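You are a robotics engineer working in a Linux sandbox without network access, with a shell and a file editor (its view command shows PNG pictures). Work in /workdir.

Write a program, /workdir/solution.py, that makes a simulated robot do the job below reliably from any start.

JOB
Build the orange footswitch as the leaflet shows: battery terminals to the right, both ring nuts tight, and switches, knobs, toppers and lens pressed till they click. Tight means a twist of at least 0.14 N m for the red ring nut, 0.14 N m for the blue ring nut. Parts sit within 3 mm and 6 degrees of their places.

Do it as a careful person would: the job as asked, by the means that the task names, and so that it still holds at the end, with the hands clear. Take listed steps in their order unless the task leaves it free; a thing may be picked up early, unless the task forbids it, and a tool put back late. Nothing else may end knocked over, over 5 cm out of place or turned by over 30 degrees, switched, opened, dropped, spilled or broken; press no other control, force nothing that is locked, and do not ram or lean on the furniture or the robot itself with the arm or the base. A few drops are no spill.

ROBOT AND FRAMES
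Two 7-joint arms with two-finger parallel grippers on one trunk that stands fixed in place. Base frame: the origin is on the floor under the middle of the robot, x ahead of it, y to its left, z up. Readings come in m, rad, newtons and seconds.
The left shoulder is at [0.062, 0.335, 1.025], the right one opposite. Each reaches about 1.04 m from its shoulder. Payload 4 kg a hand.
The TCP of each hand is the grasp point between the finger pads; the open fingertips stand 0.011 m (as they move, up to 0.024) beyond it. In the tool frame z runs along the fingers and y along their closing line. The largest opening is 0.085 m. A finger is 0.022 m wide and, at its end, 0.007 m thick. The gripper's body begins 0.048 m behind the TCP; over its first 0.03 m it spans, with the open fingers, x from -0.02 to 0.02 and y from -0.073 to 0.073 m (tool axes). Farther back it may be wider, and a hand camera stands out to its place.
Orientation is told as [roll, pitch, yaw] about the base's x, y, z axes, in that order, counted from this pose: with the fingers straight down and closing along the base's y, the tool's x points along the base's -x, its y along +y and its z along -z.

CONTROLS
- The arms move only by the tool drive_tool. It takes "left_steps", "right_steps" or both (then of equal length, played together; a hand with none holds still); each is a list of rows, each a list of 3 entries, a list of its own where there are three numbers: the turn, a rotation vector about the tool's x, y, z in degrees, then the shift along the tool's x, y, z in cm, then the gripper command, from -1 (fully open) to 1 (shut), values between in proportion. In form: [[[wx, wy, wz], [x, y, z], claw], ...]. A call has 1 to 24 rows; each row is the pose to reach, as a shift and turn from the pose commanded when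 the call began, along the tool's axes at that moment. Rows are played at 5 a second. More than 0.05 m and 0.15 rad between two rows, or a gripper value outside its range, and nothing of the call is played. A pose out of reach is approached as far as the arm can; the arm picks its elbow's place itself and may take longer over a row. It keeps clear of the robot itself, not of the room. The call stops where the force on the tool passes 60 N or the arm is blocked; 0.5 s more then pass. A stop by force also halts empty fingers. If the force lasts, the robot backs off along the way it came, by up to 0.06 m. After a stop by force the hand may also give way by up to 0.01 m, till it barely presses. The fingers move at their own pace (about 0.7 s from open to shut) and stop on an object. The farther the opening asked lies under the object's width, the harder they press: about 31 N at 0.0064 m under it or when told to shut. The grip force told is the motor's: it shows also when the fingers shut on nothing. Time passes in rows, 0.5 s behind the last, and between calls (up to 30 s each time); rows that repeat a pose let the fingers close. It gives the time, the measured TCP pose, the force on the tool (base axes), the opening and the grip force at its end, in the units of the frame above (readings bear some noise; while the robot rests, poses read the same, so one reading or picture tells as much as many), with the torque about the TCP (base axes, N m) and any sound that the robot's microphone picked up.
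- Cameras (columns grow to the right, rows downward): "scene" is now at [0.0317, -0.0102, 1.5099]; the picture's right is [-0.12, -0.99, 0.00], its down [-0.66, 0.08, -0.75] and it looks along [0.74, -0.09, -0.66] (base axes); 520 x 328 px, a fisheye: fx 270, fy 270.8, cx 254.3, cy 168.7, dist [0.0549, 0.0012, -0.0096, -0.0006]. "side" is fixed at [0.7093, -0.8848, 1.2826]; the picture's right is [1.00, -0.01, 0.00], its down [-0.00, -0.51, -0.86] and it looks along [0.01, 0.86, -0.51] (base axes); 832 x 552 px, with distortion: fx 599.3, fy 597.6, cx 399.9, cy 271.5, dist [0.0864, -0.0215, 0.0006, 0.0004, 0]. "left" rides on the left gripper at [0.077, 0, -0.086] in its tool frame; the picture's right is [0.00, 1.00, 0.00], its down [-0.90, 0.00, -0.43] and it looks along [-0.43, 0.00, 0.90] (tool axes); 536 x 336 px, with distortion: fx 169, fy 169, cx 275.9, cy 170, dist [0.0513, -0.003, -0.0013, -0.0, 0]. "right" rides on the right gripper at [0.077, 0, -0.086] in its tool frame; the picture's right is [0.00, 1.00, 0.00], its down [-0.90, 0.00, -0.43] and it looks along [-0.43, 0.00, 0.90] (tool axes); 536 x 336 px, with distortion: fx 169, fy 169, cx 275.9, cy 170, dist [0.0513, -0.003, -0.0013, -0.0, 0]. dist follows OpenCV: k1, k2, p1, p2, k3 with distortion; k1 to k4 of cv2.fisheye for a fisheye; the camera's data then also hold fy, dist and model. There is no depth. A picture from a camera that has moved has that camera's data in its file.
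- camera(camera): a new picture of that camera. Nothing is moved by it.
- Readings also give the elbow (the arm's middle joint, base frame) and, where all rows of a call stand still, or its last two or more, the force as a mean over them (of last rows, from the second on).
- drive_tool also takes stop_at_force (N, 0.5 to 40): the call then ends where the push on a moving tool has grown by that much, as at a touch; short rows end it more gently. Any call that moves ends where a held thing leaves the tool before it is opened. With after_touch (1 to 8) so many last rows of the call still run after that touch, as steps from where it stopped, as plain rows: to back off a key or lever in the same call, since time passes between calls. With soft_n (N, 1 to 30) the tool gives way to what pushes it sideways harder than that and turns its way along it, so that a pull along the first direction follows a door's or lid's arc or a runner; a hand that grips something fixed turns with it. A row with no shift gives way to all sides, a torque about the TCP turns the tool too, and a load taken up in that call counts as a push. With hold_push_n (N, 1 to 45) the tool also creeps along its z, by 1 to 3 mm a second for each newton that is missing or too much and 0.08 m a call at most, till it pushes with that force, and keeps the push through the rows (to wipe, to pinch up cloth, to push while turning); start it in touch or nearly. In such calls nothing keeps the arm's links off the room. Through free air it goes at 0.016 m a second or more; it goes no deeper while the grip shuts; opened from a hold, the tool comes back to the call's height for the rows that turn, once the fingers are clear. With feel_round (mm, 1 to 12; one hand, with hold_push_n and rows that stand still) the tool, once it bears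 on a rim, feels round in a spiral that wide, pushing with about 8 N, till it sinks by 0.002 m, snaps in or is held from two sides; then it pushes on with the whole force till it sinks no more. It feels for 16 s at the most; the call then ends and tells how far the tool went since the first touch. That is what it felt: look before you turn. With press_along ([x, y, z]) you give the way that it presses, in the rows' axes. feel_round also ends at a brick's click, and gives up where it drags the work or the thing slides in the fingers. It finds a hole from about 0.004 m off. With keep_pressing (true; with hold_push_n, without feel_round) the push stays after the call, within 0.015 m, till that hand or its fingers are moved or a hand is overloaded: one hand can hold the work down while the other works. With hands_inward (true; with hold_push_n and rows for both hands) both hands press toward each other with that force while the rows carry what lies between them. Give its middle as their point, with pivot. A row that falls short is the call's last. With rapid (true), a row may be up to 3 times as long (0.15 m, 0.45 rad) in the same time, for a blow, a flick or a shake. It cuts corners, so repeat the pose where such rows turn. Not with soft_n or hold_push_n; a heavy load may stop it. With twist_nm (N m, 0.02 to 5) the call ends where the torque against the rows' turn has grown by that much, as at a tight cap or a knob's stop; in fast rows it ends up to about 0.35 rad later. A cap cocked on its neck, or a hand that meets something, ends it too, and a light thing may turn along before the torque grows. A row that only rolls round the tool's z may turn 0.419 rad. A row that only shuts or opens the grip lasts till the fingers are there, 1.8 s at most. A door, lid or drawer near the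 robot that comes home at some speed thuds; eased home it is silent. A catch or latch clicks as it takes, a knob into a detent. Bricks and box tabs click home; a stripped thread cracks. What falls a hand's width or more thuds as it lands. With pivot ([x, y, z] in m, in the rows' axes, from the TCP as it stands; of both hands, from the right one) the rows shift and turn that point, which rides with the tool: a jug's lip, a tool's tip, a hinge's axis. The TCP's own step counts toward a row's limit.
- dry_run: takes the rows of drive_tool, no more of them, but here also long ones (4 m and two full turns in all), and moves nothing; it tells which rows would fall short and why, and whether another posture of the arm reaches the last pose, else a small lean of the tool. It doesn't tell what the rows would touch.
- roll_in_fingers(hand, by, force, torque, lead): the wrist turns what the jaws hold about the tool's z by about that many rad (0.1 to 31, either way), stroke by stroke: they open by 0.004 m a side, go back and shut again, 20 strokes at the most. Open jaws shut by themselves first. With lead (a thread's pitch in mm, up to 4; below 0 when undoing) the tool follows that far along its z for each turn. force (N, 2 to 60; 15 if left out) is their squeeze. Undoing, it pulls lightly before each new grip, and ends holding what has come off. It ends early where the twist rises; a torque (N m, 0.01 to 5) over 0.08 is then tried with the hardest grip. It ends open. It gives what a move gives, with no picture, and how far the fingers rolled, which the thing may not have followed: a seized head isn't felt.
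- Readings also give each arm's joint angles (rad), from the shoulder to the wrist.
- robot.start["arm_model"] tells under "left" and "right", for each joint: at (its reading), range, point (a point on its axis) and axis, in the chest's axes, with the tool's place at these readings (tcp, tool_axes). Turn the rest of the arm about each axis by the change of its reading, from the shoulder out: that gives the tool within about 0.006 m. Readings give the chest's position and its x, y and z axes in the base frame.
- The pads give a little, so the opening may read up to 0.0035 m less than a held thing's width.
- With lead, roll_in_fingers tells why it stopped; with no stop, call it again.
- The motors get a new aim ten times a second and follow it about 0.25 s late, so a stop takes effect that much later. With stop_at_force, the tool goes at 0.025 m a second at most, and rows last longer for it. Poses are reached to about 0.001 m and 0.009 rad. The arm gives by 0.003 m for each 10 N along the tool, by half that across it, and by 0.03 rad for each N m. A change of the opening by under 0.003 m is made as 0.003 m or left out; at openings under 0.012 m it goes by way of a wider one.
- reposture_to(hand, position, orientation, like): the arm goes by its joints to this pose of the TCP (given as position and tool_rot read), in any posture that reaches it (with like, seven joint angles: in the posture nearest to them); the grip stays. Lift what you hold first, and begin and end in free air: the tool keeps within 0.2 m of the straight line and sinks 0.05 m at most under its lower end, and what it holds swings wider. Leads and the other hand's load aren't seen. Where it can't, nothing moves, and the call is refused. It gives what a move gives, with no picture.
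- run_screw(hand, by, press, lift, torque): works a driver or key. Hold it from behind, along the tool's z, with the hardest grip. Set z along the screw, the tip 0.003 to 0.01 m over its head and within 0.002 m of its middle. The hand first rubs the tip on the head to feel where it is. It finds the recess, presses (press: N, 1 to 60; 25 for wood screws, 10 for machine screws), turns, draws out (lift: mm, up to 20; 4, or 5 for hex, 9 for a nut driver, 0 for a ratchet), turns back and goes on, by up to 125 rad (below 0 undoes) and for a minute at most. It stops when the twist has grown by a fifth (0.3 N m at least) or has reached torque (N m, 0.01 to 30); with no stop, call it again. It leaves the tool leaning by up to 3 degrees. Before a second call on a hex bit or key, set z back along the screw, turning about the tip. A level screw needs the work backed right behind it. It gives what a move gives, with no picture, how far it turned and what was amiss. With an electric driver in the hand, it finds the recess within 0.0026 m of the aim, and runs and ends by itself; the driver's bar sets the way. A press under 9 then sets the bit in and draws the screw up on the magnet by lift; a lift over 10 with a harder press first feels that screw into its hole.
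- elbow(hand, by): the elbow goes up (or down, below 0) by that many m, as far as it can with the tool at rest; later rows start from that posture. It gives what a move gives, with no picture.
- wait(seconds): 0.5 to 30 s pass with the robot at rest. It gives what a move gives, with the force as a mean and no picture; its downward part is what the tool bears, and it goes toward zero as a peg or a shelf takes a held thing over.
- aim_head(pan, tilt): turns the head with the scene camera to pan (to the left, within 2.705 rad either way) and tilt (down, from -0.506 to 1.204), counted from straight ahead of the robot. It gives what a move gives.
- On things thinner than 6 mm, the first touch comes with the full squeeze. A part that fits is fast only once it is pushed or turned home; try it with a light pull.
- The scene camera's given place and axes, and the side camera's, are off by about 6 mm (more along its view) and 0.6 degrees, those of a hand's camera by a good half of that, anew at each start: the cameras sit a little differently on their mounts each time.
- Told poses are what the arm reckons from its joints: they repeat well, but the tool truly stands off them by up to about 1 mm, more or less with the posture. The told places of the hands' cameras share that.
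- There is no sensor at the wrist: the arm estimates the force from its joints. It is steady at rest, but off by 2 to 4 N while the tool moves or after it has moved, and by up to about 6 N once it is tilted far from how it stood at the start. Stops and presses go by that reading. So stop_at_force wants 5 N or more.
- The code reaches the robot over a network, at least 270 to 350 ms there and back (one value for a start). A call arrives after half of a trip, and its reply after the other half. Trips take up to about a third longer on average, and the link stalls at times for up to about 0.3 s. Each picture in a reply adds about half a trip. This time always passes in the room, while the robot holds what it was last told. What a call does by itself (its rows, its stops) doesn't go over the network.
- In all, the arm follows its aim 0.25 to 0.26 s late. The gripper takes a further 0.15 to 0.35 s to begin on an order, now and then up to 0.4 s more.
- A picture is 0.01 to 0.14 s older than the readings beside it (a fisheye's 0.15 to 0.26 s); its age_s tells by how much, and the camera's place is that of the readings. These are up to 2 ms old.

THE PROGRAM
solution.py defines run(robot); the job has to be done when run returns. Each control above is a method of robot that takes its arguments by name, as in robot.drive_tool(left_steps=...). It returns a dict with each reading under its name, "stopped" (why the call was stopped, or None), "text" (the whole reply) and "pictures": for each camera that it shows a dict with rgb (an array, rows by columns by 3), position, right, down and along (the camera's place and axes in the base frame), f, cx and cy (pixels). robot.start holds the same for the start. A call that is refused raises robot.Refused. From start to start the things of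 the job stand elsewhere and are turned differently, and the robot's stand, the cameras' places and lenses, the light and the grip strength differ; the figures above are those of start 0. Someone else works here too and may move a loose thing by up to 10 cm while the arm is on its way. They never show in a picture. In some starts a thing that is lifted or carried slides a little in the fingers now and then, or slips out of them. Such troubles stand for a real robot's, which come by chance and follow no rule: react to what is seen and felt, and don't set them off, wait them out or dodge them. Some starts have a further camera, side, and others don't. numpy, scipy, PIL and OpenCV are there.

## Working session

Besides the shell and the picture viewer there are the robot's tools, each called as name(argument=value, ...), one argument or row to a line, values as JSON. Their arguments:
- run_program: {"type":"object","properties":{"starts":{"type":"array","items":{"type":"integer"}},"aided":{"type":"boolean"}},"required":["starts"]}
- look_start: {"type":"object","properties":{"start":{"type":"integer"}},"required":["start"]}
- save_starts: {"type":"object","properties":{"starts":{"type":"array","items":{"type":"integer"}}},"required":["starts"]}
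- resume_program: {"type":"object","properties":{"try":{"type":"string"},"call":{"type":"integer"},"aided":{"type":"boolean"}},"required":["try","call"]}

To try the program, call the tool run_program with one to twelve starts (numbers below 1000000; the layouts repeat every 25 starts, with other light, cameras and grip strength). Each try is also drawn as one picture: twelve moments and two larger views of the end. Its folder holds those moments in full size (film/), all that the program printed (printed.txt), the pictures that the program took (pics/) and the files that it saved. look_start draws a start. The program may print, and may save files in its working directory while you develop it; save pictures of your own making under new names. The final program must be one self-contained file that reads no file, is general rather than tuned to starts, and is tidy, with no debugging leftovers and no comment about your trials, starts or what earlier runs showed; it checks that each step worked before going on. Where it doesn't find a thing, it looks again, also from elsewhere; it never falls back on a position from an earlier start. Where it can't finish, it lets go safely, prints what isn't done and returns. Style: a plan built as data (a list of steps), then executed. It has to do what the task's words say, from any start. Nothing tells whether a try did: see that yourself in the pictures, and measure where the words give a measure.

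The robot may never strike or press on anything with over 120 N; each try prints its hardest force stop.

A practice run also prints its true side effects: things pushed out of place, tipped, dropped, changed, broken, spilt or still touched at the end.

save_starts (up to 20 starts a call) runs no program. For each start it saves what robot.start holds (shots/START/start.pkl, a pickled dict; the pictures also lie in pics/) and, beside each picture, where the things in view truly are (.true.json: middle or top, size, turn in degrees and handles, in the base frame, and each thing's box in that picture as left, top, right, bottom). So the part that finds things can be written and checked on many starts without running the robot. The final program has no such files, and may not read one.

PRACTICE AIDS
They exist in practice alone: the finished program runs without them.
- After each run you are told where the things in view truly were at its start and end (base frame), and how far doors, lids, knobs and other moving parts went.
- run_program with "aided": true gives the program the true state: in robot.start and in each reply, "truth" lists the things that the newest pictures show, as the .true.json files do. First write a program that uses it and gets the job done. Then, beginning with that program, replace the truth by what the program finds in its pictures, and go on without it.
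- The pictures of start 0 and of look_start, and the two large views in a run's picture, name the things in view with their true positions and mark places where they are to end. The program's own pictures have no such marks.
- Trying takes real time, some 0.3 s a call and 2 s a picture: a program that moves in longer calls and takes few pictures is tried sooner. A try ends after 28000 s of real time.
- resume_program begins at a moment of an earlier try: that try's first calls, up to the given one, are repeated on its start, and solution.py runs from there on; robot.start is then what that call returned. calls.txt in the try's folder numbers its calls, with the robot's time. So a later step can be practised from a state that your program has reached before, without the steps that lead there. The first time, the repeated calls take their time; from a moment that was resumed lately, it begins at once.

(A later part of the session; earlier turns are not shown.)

```bash
cd /workdir/dev; cat src/60_builder.py; cat t_dev.py; cat mk.sh build.py nv.py
```

```text
# ------------------------------------------------------------------ looking and getting about

class Bench:
    """Both arms at the bench: how they move over it and what they see on it."""

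    def __init__(self, robot, things):
        readings = dict(robot.start)
        self.arms = [Arm(robot, readings, hand) for hand in HANDS]
        self.things, self.scene = things, None

    def get_ready(self):
        """Brings the hands over the bench, finds the plate, calibrates the cameras and surveys the parts."""
        for arm in self.arms:
            arm.go(pose([0.64, np.clip(arm.aim[1, 3], -0.35, 0.15), 0.95], arm.aim[:3, :3]))
        for arm in self.arms:
            arm.go(pose([0.66, arm.side * 0.27, 0.91], tool_axes(np.pi)))
            arm.raise_elbow()
        plate = self.seek_plate()
        views = []
        for arm in self.arms:
            arm.plate = plate
        for arm in self.arms[::-1]:
            seen = self.view_plate(arm) + self.view_side(arm)
            arm.camera.mount, arm.plate, share = calibrate(seen, plate)
            if DEBUG: print("calib", arm.hand, share, arm.plate[:3, 3], np.degrees(heading(arm.plate[:3, 0])))
            if share < 0.4:
                raise Setback(f"the {arm.hand} camera doesn't show the plate clearly")
            arm.go(self.parking(arm))
            arm.parked = True
            views += seen
        left, right = (arm.plate for arm in self.arms)
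        self.scene = Scene(pose((left + right)[:3, 3] / 2, turn(heading((left + right)[:3, 0]) * EZ)), self.things)
        self.scene.find_cloth(views)
        self.scene.search(views)

    def seek_plate(self):
        for arm, x, aside in itertools.product(self.arms[::-1], (0.74, 0.62), (0.08, 0.28)):
            arm.go(arm.camera_over(np.array([x, arm.side * aside, BENCH_HEIGHT]), np.pi, 0.22), settle=1)
            plate = find_plate(arm.look())
            if plate is not None:
                return plate
        raise Setback("the plate isn't to be seen")

    def view_plate(self, arm):
        views, outward = [], np.pi - arm.side * np.pi / 2
        for x, aside, yaw, opening in ((0, 0.05, -outward, 0.05), (0.025, 0, np.pi, 0.025), (0, 0.03, outward, WIDEST)):
            arm.go(arm.camera_over(arm.plate[:3, 3] + [x, arm.side * aside, 0], yaw, 0.175), opening, settle=2)
            views.append(arm.look())
        return views

    def view_side(self, arm):
        """Pictures of the arm's half of the bench."""
        views = []
        for x, aside in ((0.065, 0.12), (-0.075, 0.21), (0.065, 0.30), (-0.055, 0.39)):
            goal = arm.camera_over(arm.plate[:3, 3] + [x, arm.side * aside, 0], np.pi - arm.side * np.pi / 2, 0.205)
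            if self.scene:
                self.travel(arm, goal, WIDEST)
            else:
                arm.go(goal, WIDEST, settle=1)
            views.append(arm.look())
        return views

    def parking(self, arm):
        return pose(arm.plate[:3, 3] + [-0.015, arm.side * 0.4, 0.135], tool_axes(np.pi))

    def park(self, arm):
        if not arm.parked:
            self.fly(arm, self.parking(arm))
            arm.parked = True

    def travel(self, arm, goal, opening=None):
        """Takes the arm to a pose, once the other one is out of the way."""
        for other in self.arms:
            if other is not arm:
                self.park(other)
        arm.parked = False
        self.fly(arm, goal, opening)

    def fly(self, arm, goal, opening=None):
        """Goes up, over all that is on the bench, and down to the goal, swinging out no farther than needed."""
        points, step = gripper_points(40, 85), 0.045
        if arm.load:
            points, step = np.vstack([points, apply(arm.held, arm.load.kind.skin[::5])]), 0.03
        farthest = max(0.88, *(apply(T, points)[:, 0].max() for T in (arm.aim, goal)))

        def across(height):
            a, b = (shifted(T, max(height - T[2, 3], 0) * EZ) for T in (arm.aim, goal))
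            return [shifted(T, min(farthest - apply(T, points)[:, 0].max(), 0) * EX) for T in [a] + arm.between(a, b, step)]

        path = across(0)
        dense = np.array([shifted(a, f * (b - a)[:3, 3]) for a, b in zip(path, path[1:]) for f in (0, 0.33, 0.67)] + [goal])
        rise = overlap(dense, points, self.scene.clutter(arm.load)) + 0.012
        if rise.max() > 0:
            path = across((dense[:, 2, 3] + rise)[rise > 0].max())
            path = arm.between(arm.aim, path[0], step) + path + path[-1:] + arm.between(path[-1], goal, step)
        arm.move(path, opening, settle=2)
        arm.raise_elbow()

    def vantage(self, arm, point, earlier):
        """A tool pose that shows the point closely and at a slant, from another side than the earlier views."""
        axes = np.array([turn(-lean * DEG * EY) @ tool_axes(yaw * DEG) for lean in (0, 20, 40) for yaw in range(0, 360, 15)])
        rays = np.array([MOUNT[:3, :3] @ [0, np.sin(a), np.cos(a)] for a in np.radians([-20, -5, 7])])
        options = [(pose(point - R @ (MOUNT[:3, 3] + far * ray), R), R @ ray, far)
                   for R, ray, far in itertools.product(axes, rays, (0.135, 0.15, 0.17, 0.2, 0.24, 0.3))]
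        T, ray, far = (np.array(column) for column in zip(*options))
        clutter, line = self.scene.clutter(), point - ray[:, None] * np.arange(0.04, 0.13, 0.01)[:, None]
        cost = far / 0.01 + 0.5 * abs(arm.posture(T)[2] - arm.roll) + 12 * (1 + T[:, 2, 2])
        cost += 10 * (self.scene.cloth.at(line) > line[..., 2]).any(1) + 12 * abs(np.arccos(-ray[:, 2]) - 0.55)
        for view in earlier:
            cost += 12 * np.clip(1 - np.arccos(np.clip(ray @ unit(point - view.eye[:3, 3]), -1, 1)) / 0.75, 0, 1)
        fits = arm.reaches(T) & (ray[:, 2] < -0.55)
        fits[fits] = overlap(T[fits], gripper_points(85), clutter) < -0.012
        if not fits.any():
            raise Setback(f"the {arm.hand} hand can't get a view of {point.round(2)}")
        return T[np.where(fits, cost, np.inf).argmin()]

    def nearest_arm(self, point):
        return self.arms[0] if point[1] > self.scene.plate[1, 3] else self.arms[1]

    def view_point(self, arm, point, earlier=()):
        self.travel(arm, self.vantage(arm, point, earlier), WIDEST)
        return arm.look()

    def survey(self):
        """Looks over the whole bench anew, for all parts that are still loose."""
        views = []
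        for arm in sorted(self.arms, key=lambda arm: arm.parked):
            views += [self.view_point(arm, arm.plate[:3, 3] + [0, arm.side * 0.05, 0.04])] + self.view_side(arm)
        for thing in self.things:
            if not thing.mounted:
                thing.forget()
        self.scene.search(views)

    def examine(self, thing, arm=None):
        """Looks closely at where the thing was, from a third side too if it lies oddly. Returns whether it is there."""
        scene, point = self.scene, thing.pose[:3, 3]
        arm, support, views = arm or self.nearest_arm(point), scene.support(thing), []
        for count in (2, 3):
            while len(views) < count:
                views.append(self.view_point(arm, point, views))
            value, P = scene.best_pose(thing, point, views, support)
            if DEBUG: print("examine", thing.name, len(views), round(value, 2), P is not None and brief(P))
            if value < 0.3:
                break
            point = P[:3, 3]
            if value > 0.78 and P[2, 2] > -0.1 and abs(P[2, :3]).max() > 0.998:
                break
        if value > FOUND:
            thing.pose, thing.views = P, views
        else:
            thing.forget()
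            scene.search(views)
        return value > FOUND

    def locate(self, thing, arm=None):
        """Makes sure where the thing lies now."""
        for _ in range(3):
            if thing.pose is None:
                self.survey()
            if thing.pose is not None and self.examine(thing, arm):
                return
            arm = None
        raise Setback(f"the {thing.name} isn't to be found")


# ------------------------------------------------------------------ handling the parts

def approach(T):
    """The way in and out for open fingers: upward, but along the pads."""
    return unit(EZ - T[2, 1] * T[:3, 1])


class Builder(Bench):
    """Carries out the steps of the plan."""

    def reach_down(self, arm, goal, force, step):
        """Moves until the goal is reached or something is touched. Returns by how much the tool stays over the goal."""
        arm.play(arm.between(arm.aim, goal, step), stop_at_force=force)
        return arm.tool[2, 3] - goal[2, 3]

    def opening_for(self, thing, P, T):
        """How far to open the fingers round the thing at P, and the tool pose T raised as that asks for."""
        x, y, z = apply(inv(T) @ P, thing.kind.skin).T
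        girth = 2 * abs(y[(abs(x) < 0.014) & (z < 0.026)]).max()
        hard = self.scene.obstacles(thing)
        openings = [min(round(girth / MM + spare), 85) for spare in SPARES]
        near = [overlap(T[None], gripper_points(opening), hard.widened(2))[0] for opening in openings]
        opening = openings[np.argmin(np.maximum(near, 0) - np.array(SPARES) * 0.1 * MM)]
        return opening * MM, shifted(T, np.clip(overlap(T[None], gripper_points(opening), hard)[0], 0, 3 * MM) * approach(T))

    def pick(self, thing, move):
        """Takes the thing, unless a last look shows that it isn't as expected. Returns whether it did."""
        arm, scene = move.arm, self.scene
        opening, T = self.opening_for(thing, thing.pose, move.pick)
        top = apply(thing.pose, thing.kind.corners)[:, 2].max()
        hover = top + 0.012 - apply(T, finger_bodies(opening)[0])[:, 2].min()
        self.travel(arm, shifted(T, max(hover, 0.025) * approach(T)), max(opening, 0.045))
        view = arm.look()
        point = thing.pose[:3, 3]
        P = slide(thing.pose, scene.witness(thing, point, [view] + [v for v in thing.views if v.camera is arm.camera], 2))
        value = score(scene.witness(thing, point, [view])(P))
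        if DEBUG: print("hover", round(value, 2), brief(P), ((P - thing.pose)[:3, 3] / MM).round(1))
        if value < 0.3 or np.linalg.norm(P[:3, 3] - point) > 5 * MM:
            thing.views = []
            return False
        shift = P @ inv(thing.pose) if thing.kind.spins < 24 or abs(P[2, 2]) < 0.9 else pose(P[:3, 3] - point)
        thing.pose, T = shift @ thing.pose, shift @ T
        arm.go(shifted(T, max(hover - 0.006, 0.012) * approach(T)), opening, settle=2)
        short = self.reach_down(arm, T, 10, 5 * MM)
        if short > 3 * MM:
            raise Setback(f"the fingers met something over the {thing.name}")
        T = arm.tool
        if abs(arm.grip(0) / MM - move.width + 1) > 4.5:
            raise Setback(f"the fingers didn't close on the {thing.name} as they should")
        held = inv(T) @ thing.pose
        held = pose(held[:3, 3], turn(swing(held[:3, :3] @ self.closing_axis(thing.kind, held), EY)) @ held[:3, :3])
        arm.load, arm.held, arm.girth = thing, shifted(held, -held[1, 3] * EY), arm.width
        thing.forget()
        arm.go(shifted(arm.aim, 0.02 * approach(T)), step=0.01)
        return True

    @staticmethod
    def closing_axis(kind, held):
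        """The direction in the thing along which the pads press, which they turn onto their closing line."""
        y = held[1, :3]
        return unit(y * [1, 1, 0]) if kind.spins == 24 else np.round(y / abs(y).max() * 0.51)

    def see_load(self, arm):
        """Finds how the thing sits in the fingers now; returns the view."""
        thing, view = arm.load, arm.look()
        free, back = self.scene.unhidden(view, thing, apply(view.tool, arm.held[:3, 3])), inv(arm.camera.mount)

        def sights(held):
            return [Sight(view, thing.kind, back @ held, free)]

        x, _ = fit(lambda x: sights(nudged(arm.held, x)), [MM, 0.5 * MM, 2 * MM, 0.01, 0.04, 0.01], (9, 6, 4, 3, 3), 16)
        value = score(sights(nudged(arm.held, x)))
        if DEBUG: print("in hand", round(score(sights(arm.held)), 2), round(value, 2), (x[:3] / MM).round(1), np.degrees(x[3:]).round(1), round(arm.width / MM, 1)); NOTE("held", view, thing, nudged(arm.held, x), free)
        if arm.width < arm.girth - 4 * MM:
            raise Setback(f"the {thing.name} slipped")
        arm.held = nudged(arm.held, x)
        return view

    def see_plate(self, arm, view):
        """The plate's pose as this view shows it, by the sockets or by the cover."""
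        cover = [t for t in self.things if t.mounted and t.kind is COVER]
        kind, place = (COVER, inv(self.scene.plate) @ cover[0].pose) if cover else (PLATE, np.eye(4))
        front = [apply(view.tool @ arm.held, p.corners) for p in arm.load.kind.pieces] if arm.load else []
        front += self.scene.bodies(t for t in self.things if t.mounted and (t.pose[2, 3] > self.scene.level + 0.04 or not cover))
        free = view.free & ~view.paint(front, inv(view.eye), 1)
        P = slide(arm.plate @ place, lambda P: [Sight(view, kind, inv(view.eye) @ P, free)], (4, 3, 2)) @ inv(place)
        if DEBUG: print("plate", ((inv(arm.plate) @ P)[:3, 3] / MM).round(1), round(np.degrees(heading((inv(arm.plate) @ P)[:3, 0])), 2)); NOTE("plate", view, kind, P @ place, free)
        shift = P @ inv(arm.plate)
        for other in self.arms:
            other.plate = shift @ other.plate
        return P

    def tool_for(self, arm, goal, near):
        """The tool pose nearest to `near` that has the held thing at the goal."""
        T, spins = goal @ inv(arm.held), arm.load.kind.spins
        spin = turn_of(goal[:3, :3].T @ near[:3, :3] @ T[:3, :3].T @ goal[:3, :3])[2]
        return goal @ spun(spin - wrap(spin, 2 * np.pi / spins) * (spins < 24)) @ inv(arm.held)

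    def let_go(self, arm):
        """Opens the fingers a little and draws them out. The thing is taken to lie where it was held."""
        thing, P = arm.load, arm.tool @ arm.held
        opening, _ = self.opening_for(thing, P, arm.tool)
        arm.grip(opening)
        arm.load, thing.pose = None, P
        top = apply(P, thing.kind.corners)[:, 2].max()
        arm.go(shifted(arm.aim, max(top + 0.008 - apply(arm.aim, finger_bodies(opening)[0])[:, 2].min(), 0.01) * approach(arm.aim)), step=0.012)

    def put_down(self, move):
        """Stands the held thing on the board, to be taken anew."""
        arm, thing = move.arm, move.arm.load
        goal = move.place @ inv(move.grip)
        self.travel(arm, shifted(self.tool_for(arm, goal, move.place), 0.025 * EZ))
        self.see_load(arm)
        T = self.tool_for(arm, goal, move.place)
        self.reach_down(arm, shifted(T, -4 * MM * EZ), 6, 3 * MM)
        self.let_go(arm)
        thing.pose = shifted(thing.pose, (self.scene.level - thing.kind.lowest(thing.pose[:3, :3]) - thing.pose[2, 3]) * EZ)

    def bring(self, step, thing):
        """Gets the thing into a grip in which it can be mounted, and returns that move."""
        arm = None
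        for _ in range(8):
            self.locate(thing, arm)
            planner = Planner(self.scene, self.arms, thing, step.handling)
            move = planner.first_move(self.seat(step, self.scene.plate), step.entry * MM, [])
            if DEBUG: print("move", move.arm.hand, brief(move.pick, True), brief(move.place, True), move.final)
            arm = move.arm
            if self.pick(thing, move):
                if move.final:
                    return move
                self.put_down(move)
        raise Setback(f"the {thing.name} couldn't be got into a good grip")

    @staticmethod
    def seat(step, plate):
        return plate @ pose(np.array(step.place) * MM + step.handling.kind.middle * EZ)

    def mount(self, step, thing, move):
        arm = move.arm
        self.travel(arm, shifted(self.tool_for(arm, self.seat(step, arm.plate), move.place), (step.entry + min(45, 90 - step.entry)) * MM * EZ))
        view = self.see_load(arm)
        goal = self.seat(step, self.see_plate(arm, view))
        T = self.tool_for(arm, goal, move.place)
        arm.go(shifted(T, (step.entry + 5) * MM * EZ), settle=1)

        def state(tag):
            if DEBUG: print(tag, ((inv(goal) @ arm.tool @ arm.held)[:3, 3] / MM).round(1), np.round(arm.read("contact_force"), 1), arm.clicks)
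        state("above")
        gap = self.reach_down(arm, shifted(T, -8 * MM * EZ), 7, 2.5 * MM) - 8 * MM
        state("touch")
        down = (arm.tool[:3, :3].T @ -EZ).tolist()
        if step.fitting == "press":
            clicks = arm.clicks
            arm.play([arm.aim] * 12, hold_push_n=35, press_along=down)
            arm.aim = arm.tool
            state("pressed")
            if arm.clicks == clicks:
                arm.play([arm.aim] * 8, hold_push_n=35, feel_round=3, press_along=down)
                arm.aim = arm.tool
                state("felt")
        elif gap > step.handling.slack + 2 * MM + 8 * MM * (step.fitting == "screw"):
            arm.play([arm.aim] * 8, hold_push_n=10, feel_round=3, press_along=down)
            arm.aim = arm.tool
            state("felt")
        self.let_go(arm)
        if step.fitting == "screw":
            self.screw(step, thing, arm)
        thing.pose, thing.mounted = self.seat(step, self.scene.plate), True
        if "switch" in step.part: return
        views = [self.view_point(arm, goal[:3, 3])]
        TRUE(thing)
        sights = self.scene.witness(thing, goal[:3, 3], views)
        x, _ = fit(lambda x: sights(nudged(goal, x)), [0.006] * 3 + [0.1] * 3, (6, 4, 3, 2))
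        if DEBUG: print("mounted", round(score(sights(goal)), 2), round(score(sights(nudged(goal, x))), 2), (x[:3] / MM).round(1), np.degrees(x[3:]).round(1)); [NOTE("mounted", q.view, thing, nudged(goal, x), q.free) for q in sights(goal)]

    def screw(self, step, thing, arm):
        goal = self.seat(step, arm.plate)
        T = pose(goal[:3, 3] + (tip_depth(0.024) - thing.kind.middle + 1.5 * MM) * EZ, tool_axes(np.pi + 0.3))
        self.travel(arm, shifted(T, 0.03 * EZ), 0.034)
        view = arm.look()
        goal = self.seat(step, self.see_plate(arm, view))
        NOTE("loose", view, thing, thing.pose, view.free); TRUE(thing)
        T = pose(goal[:3, 3] + (tip_depth(0.024) - thing.kind.middle + 1.5 * MM) * EZ, T[:3, :3])
        lead = 1.0 if "red" in thing.name else 0.2
        T = shifted(T, 6 * lead * MM * EZ)
        self.reach_down(arm, T, 10, 5 * MM)
        for by in (12.6, 12.6, 12.6, 31, 31):
            reply = arm.call("roll_in_fingers", hand=arm.hand, by=by, force=15, torque=0.25, lead=lead)
            arm.aim, arm.opening = arm.tool, arm.width
            print("rolled", {k: v for k, v in reply.items() if not k.startswith(("left_", "right_", "chest", "head", "text", "pictures", "truth"))}, (arm.tool[:3, 3] - T[:3, 3]) / MM)
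            NOTE("loose", arm.look(), thing, goal, view.free); TRUE(thing)
            if reply["stopped"] or "tight" in reply["text"]:
                break
        arm.go(shifted(arm.aim, 0.03 * EZ), step=0.012)

    def carry_out(self, step, thing):
        self.mount(step, thing, self.bring(step, thing))


import pickle,time,traceback,os,zlib
DEBUG=True
np.set_printoptions(suppress=True,linewidth=200,precision=4)
_out=print
def print(*a,file_='log.txt',**k):
    _out(*a,**k,file=open(file_,'a'))
def brief(P,tool=False):
    if tool:
        e=Rotation.from_matrix(P[:3,:3]@FINGERS_DOWN).as_euler('ZYX',degrees=True).round().astype(int)
        return f'({P[0,3]:.3f},{P[1,3]:.3f},{P[2,3]:.3f}) {e[0]%360}/{e[1]}/{e[2]}'
    return f'({P[0,3]:.4f},{P[1,3]:.4f},{P[2,3]:.4f}) up {P[2,:3].round(2)} yaw {np.degrees(heading(P[:3,0])):.0f}'
PICS=[]
TRUTH=[None]
def NOTE(tag,view,thing,P,free):
    if TRUTH[0] and tag=='held':
        W=view.tool@P;k=thing.kind;c=apply(W,np.array([k.corners.min(0),k.corners.max(0)]).mean(0))
        t=min(TRUTH[0],key=lambda t:np.linalg.norm(t['centre']-c))
        print('   truth',t['name'],((c-t['centre'])/MM).round(1),'tilt',t['tilt'],round(np.degrees(angle(W[:3,2],EZ)),1),'yaw',t['yaw'],round(np.degrees(heading(W[:3,0])),1))
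    pickle.dump((tag,view.n,getattr(thing,'name',None) or ('cover' if thing is COVER else 'plate'),P,np.packbits(free)),open('notes.pkl','ab'))
def TRUE(thing):
    if TRUTH[0] and thing.pose is not None:
        t=min([t for t in TRUTH[0] if t['name'].split()[-1]==thing.name.split()[-1]] or TRUTH[0],key=lambda t:np.linalg.norm(t['centre']-thing.pose[:3,3]))
        print('   TRUE',{k:v for k,v in t.items() if k not in('box','size')})
_look=Arm.look
def look(self):
    v=_look(self);v.n=len(PICS)
    PICS.append((self.robot.last,self.hand,v.width,self.camera.mount,self.camera.board));pickle.dump(PICS[-1],open('views.pkl','ab'))
    print('  view',v.n,self.hand,brief(v.tool,True),file_='replies.txt');return v
Arm.look=look
def stream(p):
    f=open(p,'rb');o=[]
    while True:
        try:o.append(pickle.load(f))
        except EOFError:return o
class Proxy:
    def __init__(s,r,n=0): s.r,s.n,s.start,s.Refused=r,n,r.start,r.Refused
    def __getattr__(s,name):
        def f(**k):
            rep=getattr(s.r,name)(**k);s.n+=1
            if name=='camera': s.last=rep['pictures'][k['camera']];TRUTH[0]=rep.get('truth')
            o={a:(len(b) if 'steps' in a else np.round(b,3).tolist() if not isinstance(b,str) else b) for a,b in k.items()}
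            h='left' if 'left_steps' in k or k.get('hand')=='left' else 'right'
            if name!='camera':
                ex=[l for l in rep['text'].split('\n') if not l.startswith(('clock','left_','right_','chest','head pan','left joints','right joints'))]
                _out(s.n,name.replace('drive_tool',''),*[f'{a}={b}' for a,b in o.items()],'|t',rep.get('clock'),*[(np.round(rep[h+'_'+q],4).tolist()) for q in('position','tool_rot','contact_force','wrist_torque','width','gripper_force')],*ex,file=open('replies.txt','a'))
            if rep.get('stopped'): print('  call',s.n,rep['stopped'][:150].replace('the force on the tool changed by as much as was asked; the commanded pose now lies on the row\'s line, as far along as the tool got','TOUCH').replace('the force on the tool changed by as much as was asked','TOUCH')[:90])
            return rep
        return f
def save(b,i,n):
    sc=b.scene
    pickle.dump(dict(n=n,arms=[dict(bias=a.bias,aim=a.aim,opening=a.opening,plate=a.plate,parked=a.parked,mount=a.camera.mount,board=a.camera.board,rd={k:v for k,v in a.readings.items() if k not in('pictures','truth')}) for a in b.arms],
        plate=sc.plate,ground=zlib.compress(pickle.dumps(sc.ground.cells)),cloth=zlib.compress(pickle.dumps(sc.cloth.cells)),
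        things=[(t.pose,t.mounted,[v.n for v in t.views]) for t in b.things]),open(f'state{i}.pkl','wb'))
def restore(b,folder,i,copy=True):
    d=pickle.load(open(f'{folder}/state{i}.pkl','rb'));pics=stream(f'{folder}/views.pkl')
    for a,s in zip(b.arms,d['arms']):
        a.bias,a.aim,a.opening,a.plate,a.parked,a.camera.mount,a.camera.board=[s[k] for k in('bias','aim','opening','plate','parked','mount','board')]
    b.scene=Scene(d['plate'],b.things);b.scene.ground=Relief(pickle.loads(zlib.decompress(d['ground'])));b.scene.cloth=Relief(pickle.loads(zlib.decompress(d['cloth'])))
    V={}
    for t,(P,m,vs) in zip(b.things,d['things']):
        for n in vs:
            if n not in V:
                p=pics[n];V[n]=View(p[0],b.arms[HANDS.index(p[1])].camera,p[2]);V[n].n=len(PICS);PICS.append(p)
                if copy: pickle.dump(p,open('views.pkl','ab'))
        t.pose,t.mounted,t.views=P,m,[V[n] for n in vs]
    return d
def extra(b):
    for arm,y in((b.arms[1],-0.25),(b.arms[0],0.05)):
        for x,w in((0.6,0.02),(0.74,0.04)):
            T=pose([x,y,b.scene.level+tip_depth(w)+0.012],tool_axes(np.pi));b.travel(arm,T,w)
            arm.play(arm.between(arm.aim,shifted(T,-0.022*EZ),MM),stop_at_force=6)
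            print('probe',arm.hand,x,w,'tip',round(arm.tool[2,3]-tip_depth(w),4),'level',round(arm.plate[2,3],4),arm.read('contact_force'),arm.bias)
            arm.go(T)
def run(robot):
    plan=make_plan();things=[Thing(s.part,s.handling.kind) for s in plan];R=Proxy(robot);first=0
    try:
        if RESUME:
            folder,first='/workdir/runs/'+RESUME[0],RESUME[1]
            d=pickle.load(open(f'{folder}/state{first}.pkl','rb'));R.start={**d['arms'][0]['rd'],**robot.start};R.n=d['n']
            b=Builder(R,things);restore(b,folder,first)
        else:
            b=Builder(R,things);b.get_ready()
            for t in things: print(t.name,t.pose is not None and brief(t.pose))
        for i in range(first,UPTO):
            save(b,i,R.n);print('=====',i,plan[i].part,'call',R.n,'clock',b.arms[0].readings.get('clock'))
            for k in range(3):
                try: b.carry_out(plan[i],things[i]);break
                except Setback as e:
                    print('SETBACK',e)
                    for a in b.arms:
                        if not a.parked: a.load=None;a.grip(0.04);a.go(shifted(a.aim,0.04*EZ))
        save(b,UPTO,R.n);extra(b);print('===== end call',R.n)
    except Exception:
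        print(traceback.format_exc());_out(traceback.format_exc()[-400:])
#!/bin/bash
# mk.sh UPTO [folder step]
cd /workdir/dev; python3 build.py 89 t_dev.py
if [ -n "$2" ]; then echo "RESUME=('$2',$3)" >> ../solution.py; python3 -c "import pickle;print('call',pickle.load(open('/workdir/runs/$2/state$3.pkl','rb'))['n'])"; else echo "RESUME=None" >> ../solution.py; fi
echo "UPTO=$1" >> ../solution.py; python3 -m pyflakes ../solution.py 2>/dev/null | head; python3 -c "import ast;ast.parse(open('/workdir/solution.py').read())"
import sys,glob
files=sorted(glob.glob('/workdir/dev/src/*.py'))
upto=sys.argv[1] if len(sys.argv)>1 else '99'
s=''.join(open(f).read() for f in files if f.split('/')[-1][:2]<=upto)
for e in sys.argv[2:]: s+='\n'+open(e).read()
open('/workdir/solution.py','w').write(s)
from vt import *
from PIL import Image
def stream(p):
    f=open(p,'rb');o=[]
    while True:
        try:o.append(pickle.load(f))
        except EOFError:return o
KINDS={s.part:s.handling.kind for s in make_plan()};KINDS['plate']=PLATE
def getview(p):
    c=Camera();c.mount,c.board=p[3],p[4];return View(p[0],c,p[2])
def run_dir(r): return glob.glob(f'/workdir/runs/{int(r):03d}_*')[0] if r.isdigit() else '/workdir/runs/'+r
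if __name__=='__main__':
    d=run_dir(sys.argv[1]);P=stream(d+'/views.pkl')
    if sys.argv[2]=='v':   # raw views
        ims=[cv2.putText(P[int(n)][0]['rgb'].copy(),n,(3,14),0,.5,(255,255,0),1) for n in sys.argv[3:]]
        if len(ims)==1: ims=[cv2.resize(ims[0],None,fx=2,fy=2,interpolation=cv2.INTER_CUBIC)];w=1
        else: w=2
    elif sys.argv[2]=='c':   # crops about the fingers
        ims=[cv2.putText(cv2.resize(P[int(n)][0]['rgb'][120:290,191:361],(400,400),interpolation=cv2.INTER_CUBIC),n,(3,14),0,.5,(255,255,0),1) for n in sys.argv[3:]];w=3
    else:
        ims=[];w=5
        for tag,n,name,T,free in stream(d+'/notes.pkl'):
            if sys.argv[2] not in(tag,'all') or (sys.argv[3:] and not any(a in name or a==str(n) for a in sys.argv[3:])): continue
            v=getview(P[n]);free=np.unpackbits(free)[:v.free.size].reshape(v.free.shape)>0
            ims.append(tile(Sight(v,KINDS[name],inv(v.camera.mount)@T if tag=='held' else inv(v.eye)@T,free),240,txt=f'{n} {tag} {name}'))
    w=min(w,len(ims));ims+=[ims[0]*0]*(-len(ims)%w)
    Image.fromarray(np.vstack([np.hstack(ims[i:i+w]) for i in range(0,len(ims),w)])).save('/workdir/dev/a.png')
```

```bash
cd /workdir/runs; ls; for r in 013* 014* 015*; do echo "#### $r"; cat $r/log.txt | cut -c1-190 | grep -v "^   TRUE" | head -110; done
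```

```text
003_start0
004_start0
005_start0
006_start1
006_start2
007_start0
008_start11
008_start14
008_start19
008_start20
008_start22
008_start24
008_start3
008_start5
010_start5
011_start5
012_start5
013_start5
014_start5
015_start5
#### 013_start5
===== 1 red switch call 62 clock 128.9
examine red switch 2 1.0 (0.6985,0.2919,0.7687) up [ 1. -0.  0.] yaw -24
plan cost 7.1 20.6
move left (0.690,0.299,0.786) 319/-24/0 (0.764,0.155,0.780) 113/66/0 False
hover 1.02 (0.6985,0.2919,0.7687) up [ 1. -0.  0.] yaw -24 [-0.  0.  0.]
in hand 0.35 0.35 [0.2 0.  0.5] [-0.   0.1  0. ] 20.8
   truth red stomp switch [-0.1  0.4  2.1] tilt 1 0.3 yaw 112.0 112.6
  call 81 stopped in row 10 (left hand): TOUCH; the commanded pose now lies on the row's line, as fa
examine red switch 2 0.83 (0.7706,0.1382,0.7687) up [-0.  0.  1.] yaw 112
plan cost 0.2 1.2
move left (0.770,0.141,0.791) 112/7/0 (0.696,-0.030,0.809) 90/7/0 True
hover 0.85 (0.7706,0.1382,0.7687) up [-0.  0.  1.] yaw 112 [-0. -0.  0.]
in hand 0.07 0.07 [0. 0. 0.] [0. 0. 0.] 20.8
   truth red stomp switch [0.4 0.1 1.9] tilt 0 0.3 yaw 90.0 89.8
plate [0.1 0.3 0. ] -0.01
above [-0.1 -0.3  7.5] [-1.2  2.  -0.8] 0
  call 99 stopped in row 7 (left hand): TOUCH; the commanded pose now lies on the row's line, as far
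touch [-0.1 -0.  -0.3] [-0.6  2.2 -0.5] 0
  call 100 stopped in row 8 (left hand): it sank and bears again, or is held from two sides; the comm
pressed [-0.2 -1.3 -1.8] [ 0.9  0.2 -0.1] 0
mounted 0.03 0.03 [0. 0. 0.] [0. 0. 0.]
===== 2 blue switch call 111 clock 238.6
examine blue switch 2 0.94 (0.6076,0.2364,0.7687) up [1. 0. 0.] yaw -137
plan cost 1.7 19.1
move left (0.617,0.245,0.786) 223/-30/0 (0.581,-0.028,0.782) 203/60/0 False
hover 0.91 (0.6076,0.2364,0.7687) up [1. 0. 0.] yaw -137 [0. 0. 0.]
in hand 0.77 0.81 [0.3 0.  0.9] [-0.  -0.1  0. ] 20.8
   truth blue stomp switch [-0.6 -0.4  1.2] tilt 0 0.3 yaw -157.0 -157.6
  call 129 stopped in row 10 (left hand): TOUCH; the commanded pose now lies on the row's line, as fa
examine blue switch 2 0.73 (0.5989,-0.0203,0.7687) up [-0.  0.  1.] yaw 24
examine blue switch 3 0.62 (0.5987,-0.0204,0.7687) up [-0.  0.  1.] yaw 23
plan cost 0.3 0.2
move right (0.599,-0.020,0.790) 293/0/0 (0.696,-0.169,0.808) 180/0/0 True
hover 0.19 (0.5990,-0.0225,0.7687) up [-0.  0.  1.] yaw 22 [ 0.3 -2.1  0. ]
examine blue switch 2 0.83 (0.5988,-0.0225,0.7687) up [-0.  0.  1.] yaw 23
plan cost 0.4 0.3
move right (0.599,-0.022,0.790) 113/0/0 (0.696,-0.169,0.808) 90/0/0 True
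hover 0.4 (0.5988,-0.0225,0.7687) up [-0.  0.  1.] yaw 23 [0. 0. 0.]
examine blue switch 2 0.36 (0.5981,-0.0212,0.7687) up [-0.  0.  1.] yaw 22
examine blue switch 3 0.49 (0.5986,-0.0213,0.7687) up [-0.  0.  1.] yaw 22
Traceback (most recent call last):
  File "solution.py", line 1553, in run
    b.carry_out(plan[i],things[i])
    ~~~~~~~~~~~^^^^^^^^^^^^^^^^^^^
  File "solution.py", line 1475, in carry_out
    self.mount(step, thing, self.bring(step, thing))
                            ~~~~~~~~~~^^^^^^^^^^^^^
  File "solution.py", line 1429, in bring
    self.locate(thing, arm)
    ~~~~~~~~~~~^^^^^^^^^^^^
  File "solution.py", line 1307, in locate
    raise Setback(f"the {thing.name} isn't to be found")
<run_path>.Setback: the blue switch isn't to be found

#### 014_start5
===== 2 blue switch call 111 clock 238.9
examine blue switch 2 0.96 (0.6075,0.2362,0.7687) up [1. 0. 0.] yaw -141
plan cost 1.7 19.1
move left (0.617,0.244,0.786) 219/-30/0 (0.581,-0.028,0.782) 203/60/0 False
hover 0.93 (0.6081,0.2369,0.7687) up [1. 0. 0.] yaw -138 [0.6 0.6 0. ]
in hand 0.98 0.92 [ 0.2 -0.   0.3] [ 0.  -1.7 -0. ] 21.3
   truth blue stomp switch [ 0.1 -0.5  3. ] tilt 0 1.8 yaw -157.0 -157.5
  call 129 stopped in row 10 (left hand): TOUCH; the commanded pose now lies on the row's line, as fa
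examine blue switch 2 0.94 (0.5985,-0.0202,0.7687) up [-0.  0.  1.] yaw 23
plan cost 0.3 0.2
move right (0.598,-0.020,0.790) 293/0/0 (0.696,-0.169,0.806) 180/0/0 True
hover 0.78 (0.5985,-0.0221,0.7687) up [-0.  0.  1.] yaw 24 [ 0.  -1.9  0. ]
in hand 0.97 0.96 [-0.2  0.  -0.5] [ 0.   0.3 -0. ] 20.8
   truth blue stomp switch [-1.3 -2.   1.6] tilt 0 0.2 yaw 90.0 -89.7
plate [ 0.1 -0.2  0. ] -0.08
above [ 0.4 -0.8 10.4] [ 1.1 -1.  -1.9] 0
  call 151 stopped in row 8 (right hand): TOUCH; the commanded pose now lies on the row's line, as fa
touch [-0.2 -0.   1.4] [-0.3 -0.8 -0.4] 0
  call 152 stopped in row 8 (right hand): it sank and bears again, or is held from two sides; the com
pressed [ 0.6 -1.4 -0.2] [ 1.4 -1.5  1. ] 1
===== 3 card call 154 clock 342.4
examine card 2 0.66 (0.6813,0.1097,0.7673) up [-0.  0.  1.] yaw -90
examine card 3 0.66 (0.6812,0.1097,0.7673) up [-0.  0.  1.] yaw -90
plan cost 7.0 4.2
move right (0.681,0.105,0.787) 270/14/0 (0.696,-0.106,0.801) 270/14/0 True
hover 0.4 (0.6818,0.1073,0.7673) up [-0.  0.  1.] yaw -89 [ 0.6 -2.4  0. ]
in hand 0.32 0.3 [0.2 0.2 1.4] [-0.1 -0.1  0.4] 44.0
   truth circuit card [-0.2 -1.7  0.8] tilt 0 0.1 yaw -91.0 -90.3
plate [ 0.6 -0.   0. ] -0.13
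above [-0.2  0.6 13.6] [ 0.9  0.3 -0.8] 1
  call 174 stopped in row 8 (right hand): TOUCH; the commanded pose now lies on the row's line, as fa
touch [0.1 0.3 1.2] [-0.5  0.5  0.7] 1
mounted 0.64 0.65 [0.2 0.4 1.3] [-0.5 -1.1 -0.1]
===== 4 cover call 183 clock 406.8
examine cover 2 1.01 (0.6086,0.1056,0.7780) up [ 0. -0.  1.] yaw -93
plan cost 0.3 1.3
move right (0.608,0.104,0.791) 267/7/0 (0.696,-0.103,0.794) 270/7/0 True
hover 1.0 (0.6085,0.1042,0.7780) up [ 0. -0.  1.] yaw -93 [-0.  -1.4  0. ]
in hand 0.97 0.97 [0.2 0.2 0.9] [-0.1  0.3  0.2] 58.0
   truth orange cover [-0.2 -1.3  1.1] tilt 0 0.2 yaw -90.0 -90.2
plate [0. 0. 0.] 0.0
above [ 0.1  0.3 71. ] [-1.4  0.  -2.5] 1
  call 203 stopped in row 10 (right hand): TOUCH; the commanded pose now lies on the row's line, as f
touch [-0.1  0.2  0.8] [-0.1  0.5 -2.8] 1
mounted 0.94 0.96 [-0.2  0.1  3.1] [0.  0.5 0.1]
===== 5 washer call 210 clock 473.3
examine washer 2 0.96 (0.7847,-0.3715,0.7675) up [-0.  0.  1.] yaw 1
plan cost 0.1 4.5
move right (0.784,-0.369,0.788) 106/7/0 (0.694,-0.031,0.826) 120/7/0 True
hover 0.96 (0.7847,-0.3715,0.7675) up [-0.  0.  1.] yaw 2 [-0.  0.  0.]
in hand 0.7 0.7 [ 0.2 -0.1  0.7] [ 0.  -0.1 -0. ] 25.3
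   truth nylon washer [-0.5 -1.7  1.8] tilt 0 0.2 yaw -81.0 14.8
plate [ 1.7 -0.5  0. ] 0.02
above [-0.6  0.5 32.1] [-0.1 -0.2  1. ] 1
  call 224 stopped in row 17 (right hand): TOUCH; the commanded pose now lies on the row's line, as f
touch [-0.5  0.2  2.6] [-1.5  1.1  0.3] 1
mounted 0.82 0.88 [-0.2  0.3  2. ] [ 1.3 -4.1  0.8]
===== 6 washer call 230 clock 514.1
examine washer 2 0.97 (0.7850,-0.2922,0.7675) up [-0.  0.  1.] yaw -4
plan cost 0.1 4.5
move right (0.784,-0.290,0.788) 281/-7/0 (0.694,-0.167,0.826) 300/-7/0 True
hover 0.95 (0.7850,-0.2922,0.7675) up [-0.  0.  1.] yaw -5 [ 0. -0.  0.]
  call 239 stopped in row 1 (right hand): the held thing left the tool; the commanded pose is now the
Traceback (most recent call last):
  File "solution.py", line 1560, in run
    b.carry_out(plan[i],things[i])
    ~~~~~~~~~~~^^^^^^^^^^^^^^^^^^^
  File "solution.py", line 1482, in carry_out
    self.mount(step, thing, self.bring(step, thing))
                            ~~~~~~~~~~^^^^^^^^^^^^^
  File "solution.py", line 1440, in bring
    if self.pick(thing, move):
       ~~~~~~~~~^^^^^^^^^^^^^
  File "solution.py", line 1364, in pick
    raise Setback(f"the fingers didn't close on the {thing.name} as they should")
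<run_path>.Setback: the fingers didn't close on the washer as they should

#### 015_start5
===== 6 washer call 230 clock 514.5
examine washer 2 0.97 (0.7850,-0.2923,0.7675) up [-0.  0.  1.] yaw -0
plan cost 0.1 7.0
move right (0.784,-0.290,0.785) 285/-7/0 (0.695,-0.167,0.826) 300/-7/0 True
hover 0.95 (0.7850,-0.2923,0.7675) up [-0.  0.  1.] yaw 0 [-0.  0.  0.]
SETBACK the fingers didn't close on the washer as they should
examine washer 2 0.96 (0.7848,-0.2921,0.7675) up [-0.  0.  1.] yaw 4
plan cost 0.2 7.0
move right (0.783,-0.291,0.785) 154/7/0 (0.694,-0.168,0.826) 150/7/0 True
hover 0.94 (0.7848,-0.2921,0.7675) up [-0.  0.  1.] yaw 5 [-0. -0.  0.]
in hand 0.54 0.54 [ 0.2 -0.1  0.4] [-0.  -0.5 -0. ] 25.5
   truth nylon washer [-0.8 -1.3  1. ] tilt 1 0.4 yaw -104.0 0.2
plate [ 0.2 -0.7  0. ] -0.01
above [-0.1 -0.3 28.7] [-0.3 -0.1 -0.3] 0
  call 255 stopped in row 13 (right hand): TOUCH; the commanded pose now lies on the row's line, as f
touch [0.3 0.5 5.7] [ 0.3 -0.9  1. ] 0
mounted 0.76 0.82 [-0.4  0.7 -0.4] [-2.4 -2.  -0.1]
===== 7 red ring nut call 259 clock 567.3
examine red ring nut 2 0.94 (0.7023,-0.2697,0.7625) up [-0.  0.  1.] yaw -3
plan cost 0.0 0.0
move right (0.702,-0.270,0.784) 222/0/0 (0.696,-0.033,0.829) 240/0/0 True
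hover 0.87 (0.7023,-0.2697,0.7625) up [-0.  0.  1.] yaw -3 [0. 0. 0.]
in hand 0.93 0.96 [-0.   0.  -0.6] [-0.  -1.1 -0. ] 23.5
   truth red ring nut [-0.5 -1.9  2.1] tilt 0 1.1 yaw -173.0 14.9
plate [1.3 0.4 0. ] -0.36
above [-0.2 -0.2 26.7] [-0.4  2.5 -1. ] 0
  call 273 stopped in row 11 (right hand): TOUCH; the commanded pose now lies on the row's line, as f
touch [-0.7  0.1  7.6] [0.3 1.3 0.2] 0
plate [-0.9  0.6  0. ] 0.07
rolled {'stopped': None, 'clock': 662.0, 'fingers rolled': 12.601, 'strokes': 6} [-0.8376 -0.2694 -2.0506]
rolled {'stopped': None, 'clock': 721.6, 'fingers rolled': 12.601, 'strokes': 6} [-0.4721 -0.6788 -4.1847]
  call 283 the twist at the wrist rose to the torque asked for
rolled {'stopped': 'the twist at the wrist rose to the torque asked for', 'clock': 788.0, 'fingers rolled': 12.095, 'strokes': 7} [-0.4938 -0.4106 -6.5898]
mounted 0.68 0.8 [1.7 3.6 5.8] [ 0.4 -0.2 -0.7]
===== 8 blue ring nut call 287 clock 793.9
examine blue ring nut 2 0.92 (0.7109,-0.3207,0.7625) up [-0.  0.  1.] yaw 1
plan cost 0.0 0.0
move right (0.711,-0.321,0.784) 121/0/0 (0.696,-0.169,0.829) 135/0/0 True
hover 0.9 (0.7109,-0.3207,0.7625) up [-0.  0.  1.] yaw 2 [0. 0. 0.]
in hand 0.86 0.86 [-0.   0.   0.7] [-0.  -0.8  0. ] 23.5
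   truth blue ring nut [-0.7 -1.3  1.6] tilt 1 0.7 yaw 171.0 14.8
plate [-0.9 -0.8  0. ] -0.06
above [ 0.1  0.1 26.5] [ 0.2  0.8 -1.8] 0
  call 301 stopped in row 12 (right hand): TOUCH; the commanded pose now lies on the row's line, as f
touch [0.8 0.2 6.7] [-0.8  0.1 -1.3] 0
plate [0.1 0.7 0. ] 0.42
rolled {'stopped': None, 'clock': 888.5, 'fingers rolled': 12.601, 'strokes': 6} [-0.7971 -0.9401 -1.8384]
  call 309 it has come off its thread and is still held
rolled {'stopped': 'it has come off its thread and is still held', 'clock': 947.5, 'fingers rolled': 10.961, 'strokes': 6} [-1.4117 -0.3193 -3.4386]
mounted 0.84 0.91 [ 1.  -0.5  2.6] [ 0.7 -0.7  0. ]
===== 9 knob call 313 clock 953.8
examine knob 2 1.0 (0.7400,-0.4616,0.7675) up [-0.  0.  1.] yaw -3
plan cost 0.0 0.0
move right (0.740,-0.462,0.787) 237/0/0 (0.704,-0.073,0.831) 270/0/0 True
hover 0.93 (0.7400,-0.4616,0.7675) up [-0.  0.  1.] yaw -4 [-0. -0.  0.]
in hand 0.91 0.92 [-0.2 -0.   0.3] [-0.  -0.3  0. ] 18.5
   truth fluted knob [ 0.3 -1.7  1.1] tilt 0 0.4 yaw -57.0 30.0
plate [1.2 0.3 0. ] -1.18
above [ 0.5 -0.1 16.9] [-0.7  1.3  0. ] 0
  call 328 stopped in row 11 (right hand): TOUCH; the commanded pose now lies on the row's line, as f
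touch [-0.2  0.   1. ] [-1.2  1.   1.9] 0
pressed [-1.5  0.4 -6.2] [-13.9  -2.8  35.2] 1
mounted 0.8 0.83 [ 0.2 -0.3 -0.9] [-1.6 -0.4  0.1]
===== 10 knob call 333 clock 994.6
examine knob 2 0.53 (0.8006,-0.4235,0.7675) up [-0.  0.  1.] yaw 1
examine knob 3 0.32 (0.8006,-0.4235,0.7675) up [-0.  0.  1.] yaw 1
examine knob 2 1.0 (0.7398,-0.4567,0.7675) up [-0.  0.  1.] yaw -3
plan cost 0.1 1.3
move right (0.739,-0.459,0.788) 252/7/0 (0.704,-0.103,0.832) 285/7/0 True
hover 0.92 (0.7398,-0.4567,0.7675) up [-0.  0.  1.] yaw -3 [ 0. -0.  0.]
in hand 0.68 0.68 [-0.3 -0.   0.3] [ 0.  -1.1  0. ] 18.7
   truth fluted knob [-0.3 -2.3  1. ] tilt 0 1.1 yaw 145.0 30.0
plate [-1.1  1.   0. ] 0.76
above [ 0.1  0.3 18.6] [ 1.2 -0.5 -0.8] 1
  call 358 stopped in row 11 (right hand): TOUCH; the commanded pose now lies on the row's line, as f
touch [ 0.2 -0.2  1. ] [ 1.9  0.  -0.1] 1
pressed [-0.2  0.2 -6.2] [-14.   -3.8  34.6] 2
mounted 0.7 0.8 [-0.8 -1.4 -0.8] [ 0.2 -1.  -0.8]
===== 11 knob call 363 clock 1056.2
examine knob 2 0.98 (0.7209,-0.4135,0.7675) up [-0.  0.  1.] yaw -3
plan cost 0.0 0.2
move right (0.721,-0.413,0.787) 177/0/0 (0.704,-0.129,0.831) 240/0/0 True
hover 0.91 (0.7209,-0.4135,0.7675) up [-0.  0.  1.] yaw -4 [ 0. -0.  0.]
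in hand 0.91 0.91 [-0.   0.1  0.2] [-0.  -0.6  0. ] 18.7
   truth fluted knob [-0.6 -1.3  2.3] tilt 0 0.7 yaw 82.0 60.0
plate [-1.4 -2.1  0. ] 0.22
above [ 0.2 -0.1 17.8] [-1.   0.5  0.5] 2
  call 377 stopped in row 6 (right hand): TOUCH; the commanded pose now lies on the row's line, as fa
touch [-0.   0.7 12.4] [-0.5  0.7  0.5] 2
pressed [ 0.2  2.  -5.4] [-11.   -3.7  34.7] 3
mounted 0.52 0.76 [ 1.7 -0.5  0.4] [-0.8 -0.1 -0.7]
===== 12 red topper call 382 clock 1093.1
examine red topper 2 0.94 (0.5495,-0.2412,0.7645) up [-0. -0.  1.] yaw 14
plan cost 0.0 0.0
move right (0.549,-0.241,0.785) 149/0/0 (0.696,-0.033,0.843) 165/0/0 True
hover 0.94 (0.5495,-0.2412,0.7645) up [-0. -0.  1.] yaw 23 [0. 0. 0.]
in hand 0.96 0.97 [ 0.5 -0.  -0.9] [-0.  -0.4  0. ] 22.0
   truth red switch topper [ 1.1 -1.9  2.4] tilt 0 0.4 yaw -14.0 30.3
plate [4.  1.2 0. ] -0.47
above [-0.4  0.  13.7] [ 0.1  0.5 -0.9] 3
  call 398 stopped in row 9 (right hand): TOUCH; the commanded pose now lies on the row's line, as fa
touch [-1.3  0.6  2.6] [1.8 2.  0.2] 3
pressed [-1.7  2.3 -8.6] [-7.9 -2.9 35. ] 4
mounted 0.65 0.89 [2.1 1.9 2.6] [ 1.  -1.2  0.3]
===== 13 blue topper call 403 clock 1132.2
examine blue topper 2 0.97 (0.5803,-0.3382,0.7645) up [-0.  0.  1.] yaw 1
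plan cost 0.0 0.0
move right (0.580,-0.338,0.785) 211/0/0 (0.696,-0.169,0.843) 225/0/0 True
hover 0.96 (0.5803,-0.3382,0.7645) up [-0.  0.  1.] yaw 3 [0. 0. 0.]
in hand 0.96 0.95 [ 0.6  0.  -0.5] [-0.  -0.3  0. ] 21.5
```

```bash
cd /workdir/runs; grep -h -A3 -B3 "roll_in" 014*/replies.txt 015*/replies.txt | cut -c1-420 | head -60; ls 015*; nproc; free -m
```

```text
276  right_steps=12 |t 601.3 [0.6964, -0.0345, 0.8587] [0.0, 0.004, -2.84] [0.2, -0.6, -1.1] [0.08, 0.21, -0.04] 0.0355 0.0
  view 26 right (0.696,-0.035,0.859) 197/0/0
278  right_steps=5 stop_at_force=10 |t 603.7 [0.6959, -0.0332, 0.8341] [0.0, 0.002, -2.84] [0.3, 0.6, -0.6] [-0.13, 0.19, 0.04] 0.0355 0.1
279 roll_in_fingers hand=right by=12.6 force=15 torque=0.25 lead=1.0 |t 662.0 [0.6954, -0.0341, 0.8325] [0.0, -0.003, -2.871] [0.7, -0.4, -1.8] [-0.09, 0.22, -0.11] 0.0355 0.0 fingers rolled: 12.601 strokes: 6
  view 27 right (0.695,-0.035,0.833) 195/0/0
281 roll_in_fingers hand=right by=12.6 force=15 torque=0.25 lead=1.0 |t 721.6 [0.6959, -0.0343, 0.8304] [-0.006, -0.014, -2.906] [-0.3, 1.2, -0.2] [-0.23, 0.04, 0.2] 0.036 0.1 fingers rolled: 12.601 strokes: 6
  view 28 right (0.696,-0.035,0.831) 193/-1/0
283 roll_in_fingers hand=right by=12.6 force=15 torque=0.25 lead=1.0 |t 788.0 [0.6957, -0.0344, 0.8279] [-0.007, -0.014, -2.674] [1.8, -0.5, -0.2] [0.03, 0.33, -0.1] 0.0345 0.0 fingers rolled: 12.095 strokes: 7 stopped: the twist at the wrist rose to the torque asked for
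  view 29 right (0.695,-0.035,0.829) 207/-1/0
285  right_steps=3 |t 790.1 [0.6954, -0.0348, 0.8579] [-0.007, -0.014, -2.674] [-0.3, 0.0, -1.9] [-0.02, -0.04, -0.03] 0.0345 0.1
286  right_steps=11 |t 793.9 [0.6936, -0.0387, 0.8345] [0.0, 0.0, -2.096] [0.3, -0.3, -0.6] [-0.11, 0.18, 0.07] 0.0848 0.1
--
304  right_steps=14 |t 827.0 [0.6949, -0.1695, 0.8583] [0.002, 0.003, -2.843] [-2.7, 2.2, 0.6] [-0.34, -0.25, 0.04] 0.0335 0.1
  view 35 right (0.695,-0.170,0.859) 197/0/0
306  right_steps=6 stop_at_force=10 |t 829.7 [0.6962, -0.1689, 0.8294] [0.002, 0.003, -2.843] [-0.2, -0.2, 0.0] [0.04, -0.01, -0.16] 0.0335 0.1
307 roll_in_fingers hand=right by=12.6 force=15 torque=0.25 lead=0.2 |t 888.5 [0.695, -0.1699, 0.8279] [-0.004, -0.002, -2.876] [-1.0, 1.4, -0.4] [-0.28, -0.01, 0.03] 0.0345 0.1 fingers rolled: 12.601 strokes: 6
  view 36 right (0.694,-0.170,0.828) 195/0/0
309 roll_in_fingers hand=right by=12.6 force=15 torque=0.25 lead=0.2 |t 947.5 [0.6947, -0.1693, 0.8262] [-0.009, -0.002, 1.867] [-0.1, 0.0, -1.3] [-0.15, 0.12, 0.07] 0.022 26.8 fingers rolled: 10.961 strokes: 6 stopped: it has come off its thread and is still held
  view 37 right (0.694,-0.170,0.826) 107/0/0
311  right_steps=3 |t 950.1 [0.6949, -0.1691, 0.8561] [-0.004, 0.0, 1.867] [-0.3, -1.2, -2.1] [0.19, 0.07, 0.11] 0.0225 0.1
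312  right_steps=8 |t 953.8 [0.6928, -0.1656, 0.8349] [0.0, -0.002, 2.087] [-0.2, 0.5, -0.1] [-0.08, 0.11, 0.03] 0.0848 0.1
calls.txt
film
film.png
log.txt
notes.pkl
pics
printed.txt
replies.txt
solution.py
state10.pkl
state11.pkl
state12.pkl
state13.pkl
state14.pkl
state15.pkl
state6.pkl
state7.pkl
state8.pkl
state9.pkl
views.pkl
2
               total        used        free      shared  buff/cache   available
Mem:            3984         317        3575          13         312        3666
Swap:              0           0           0
```

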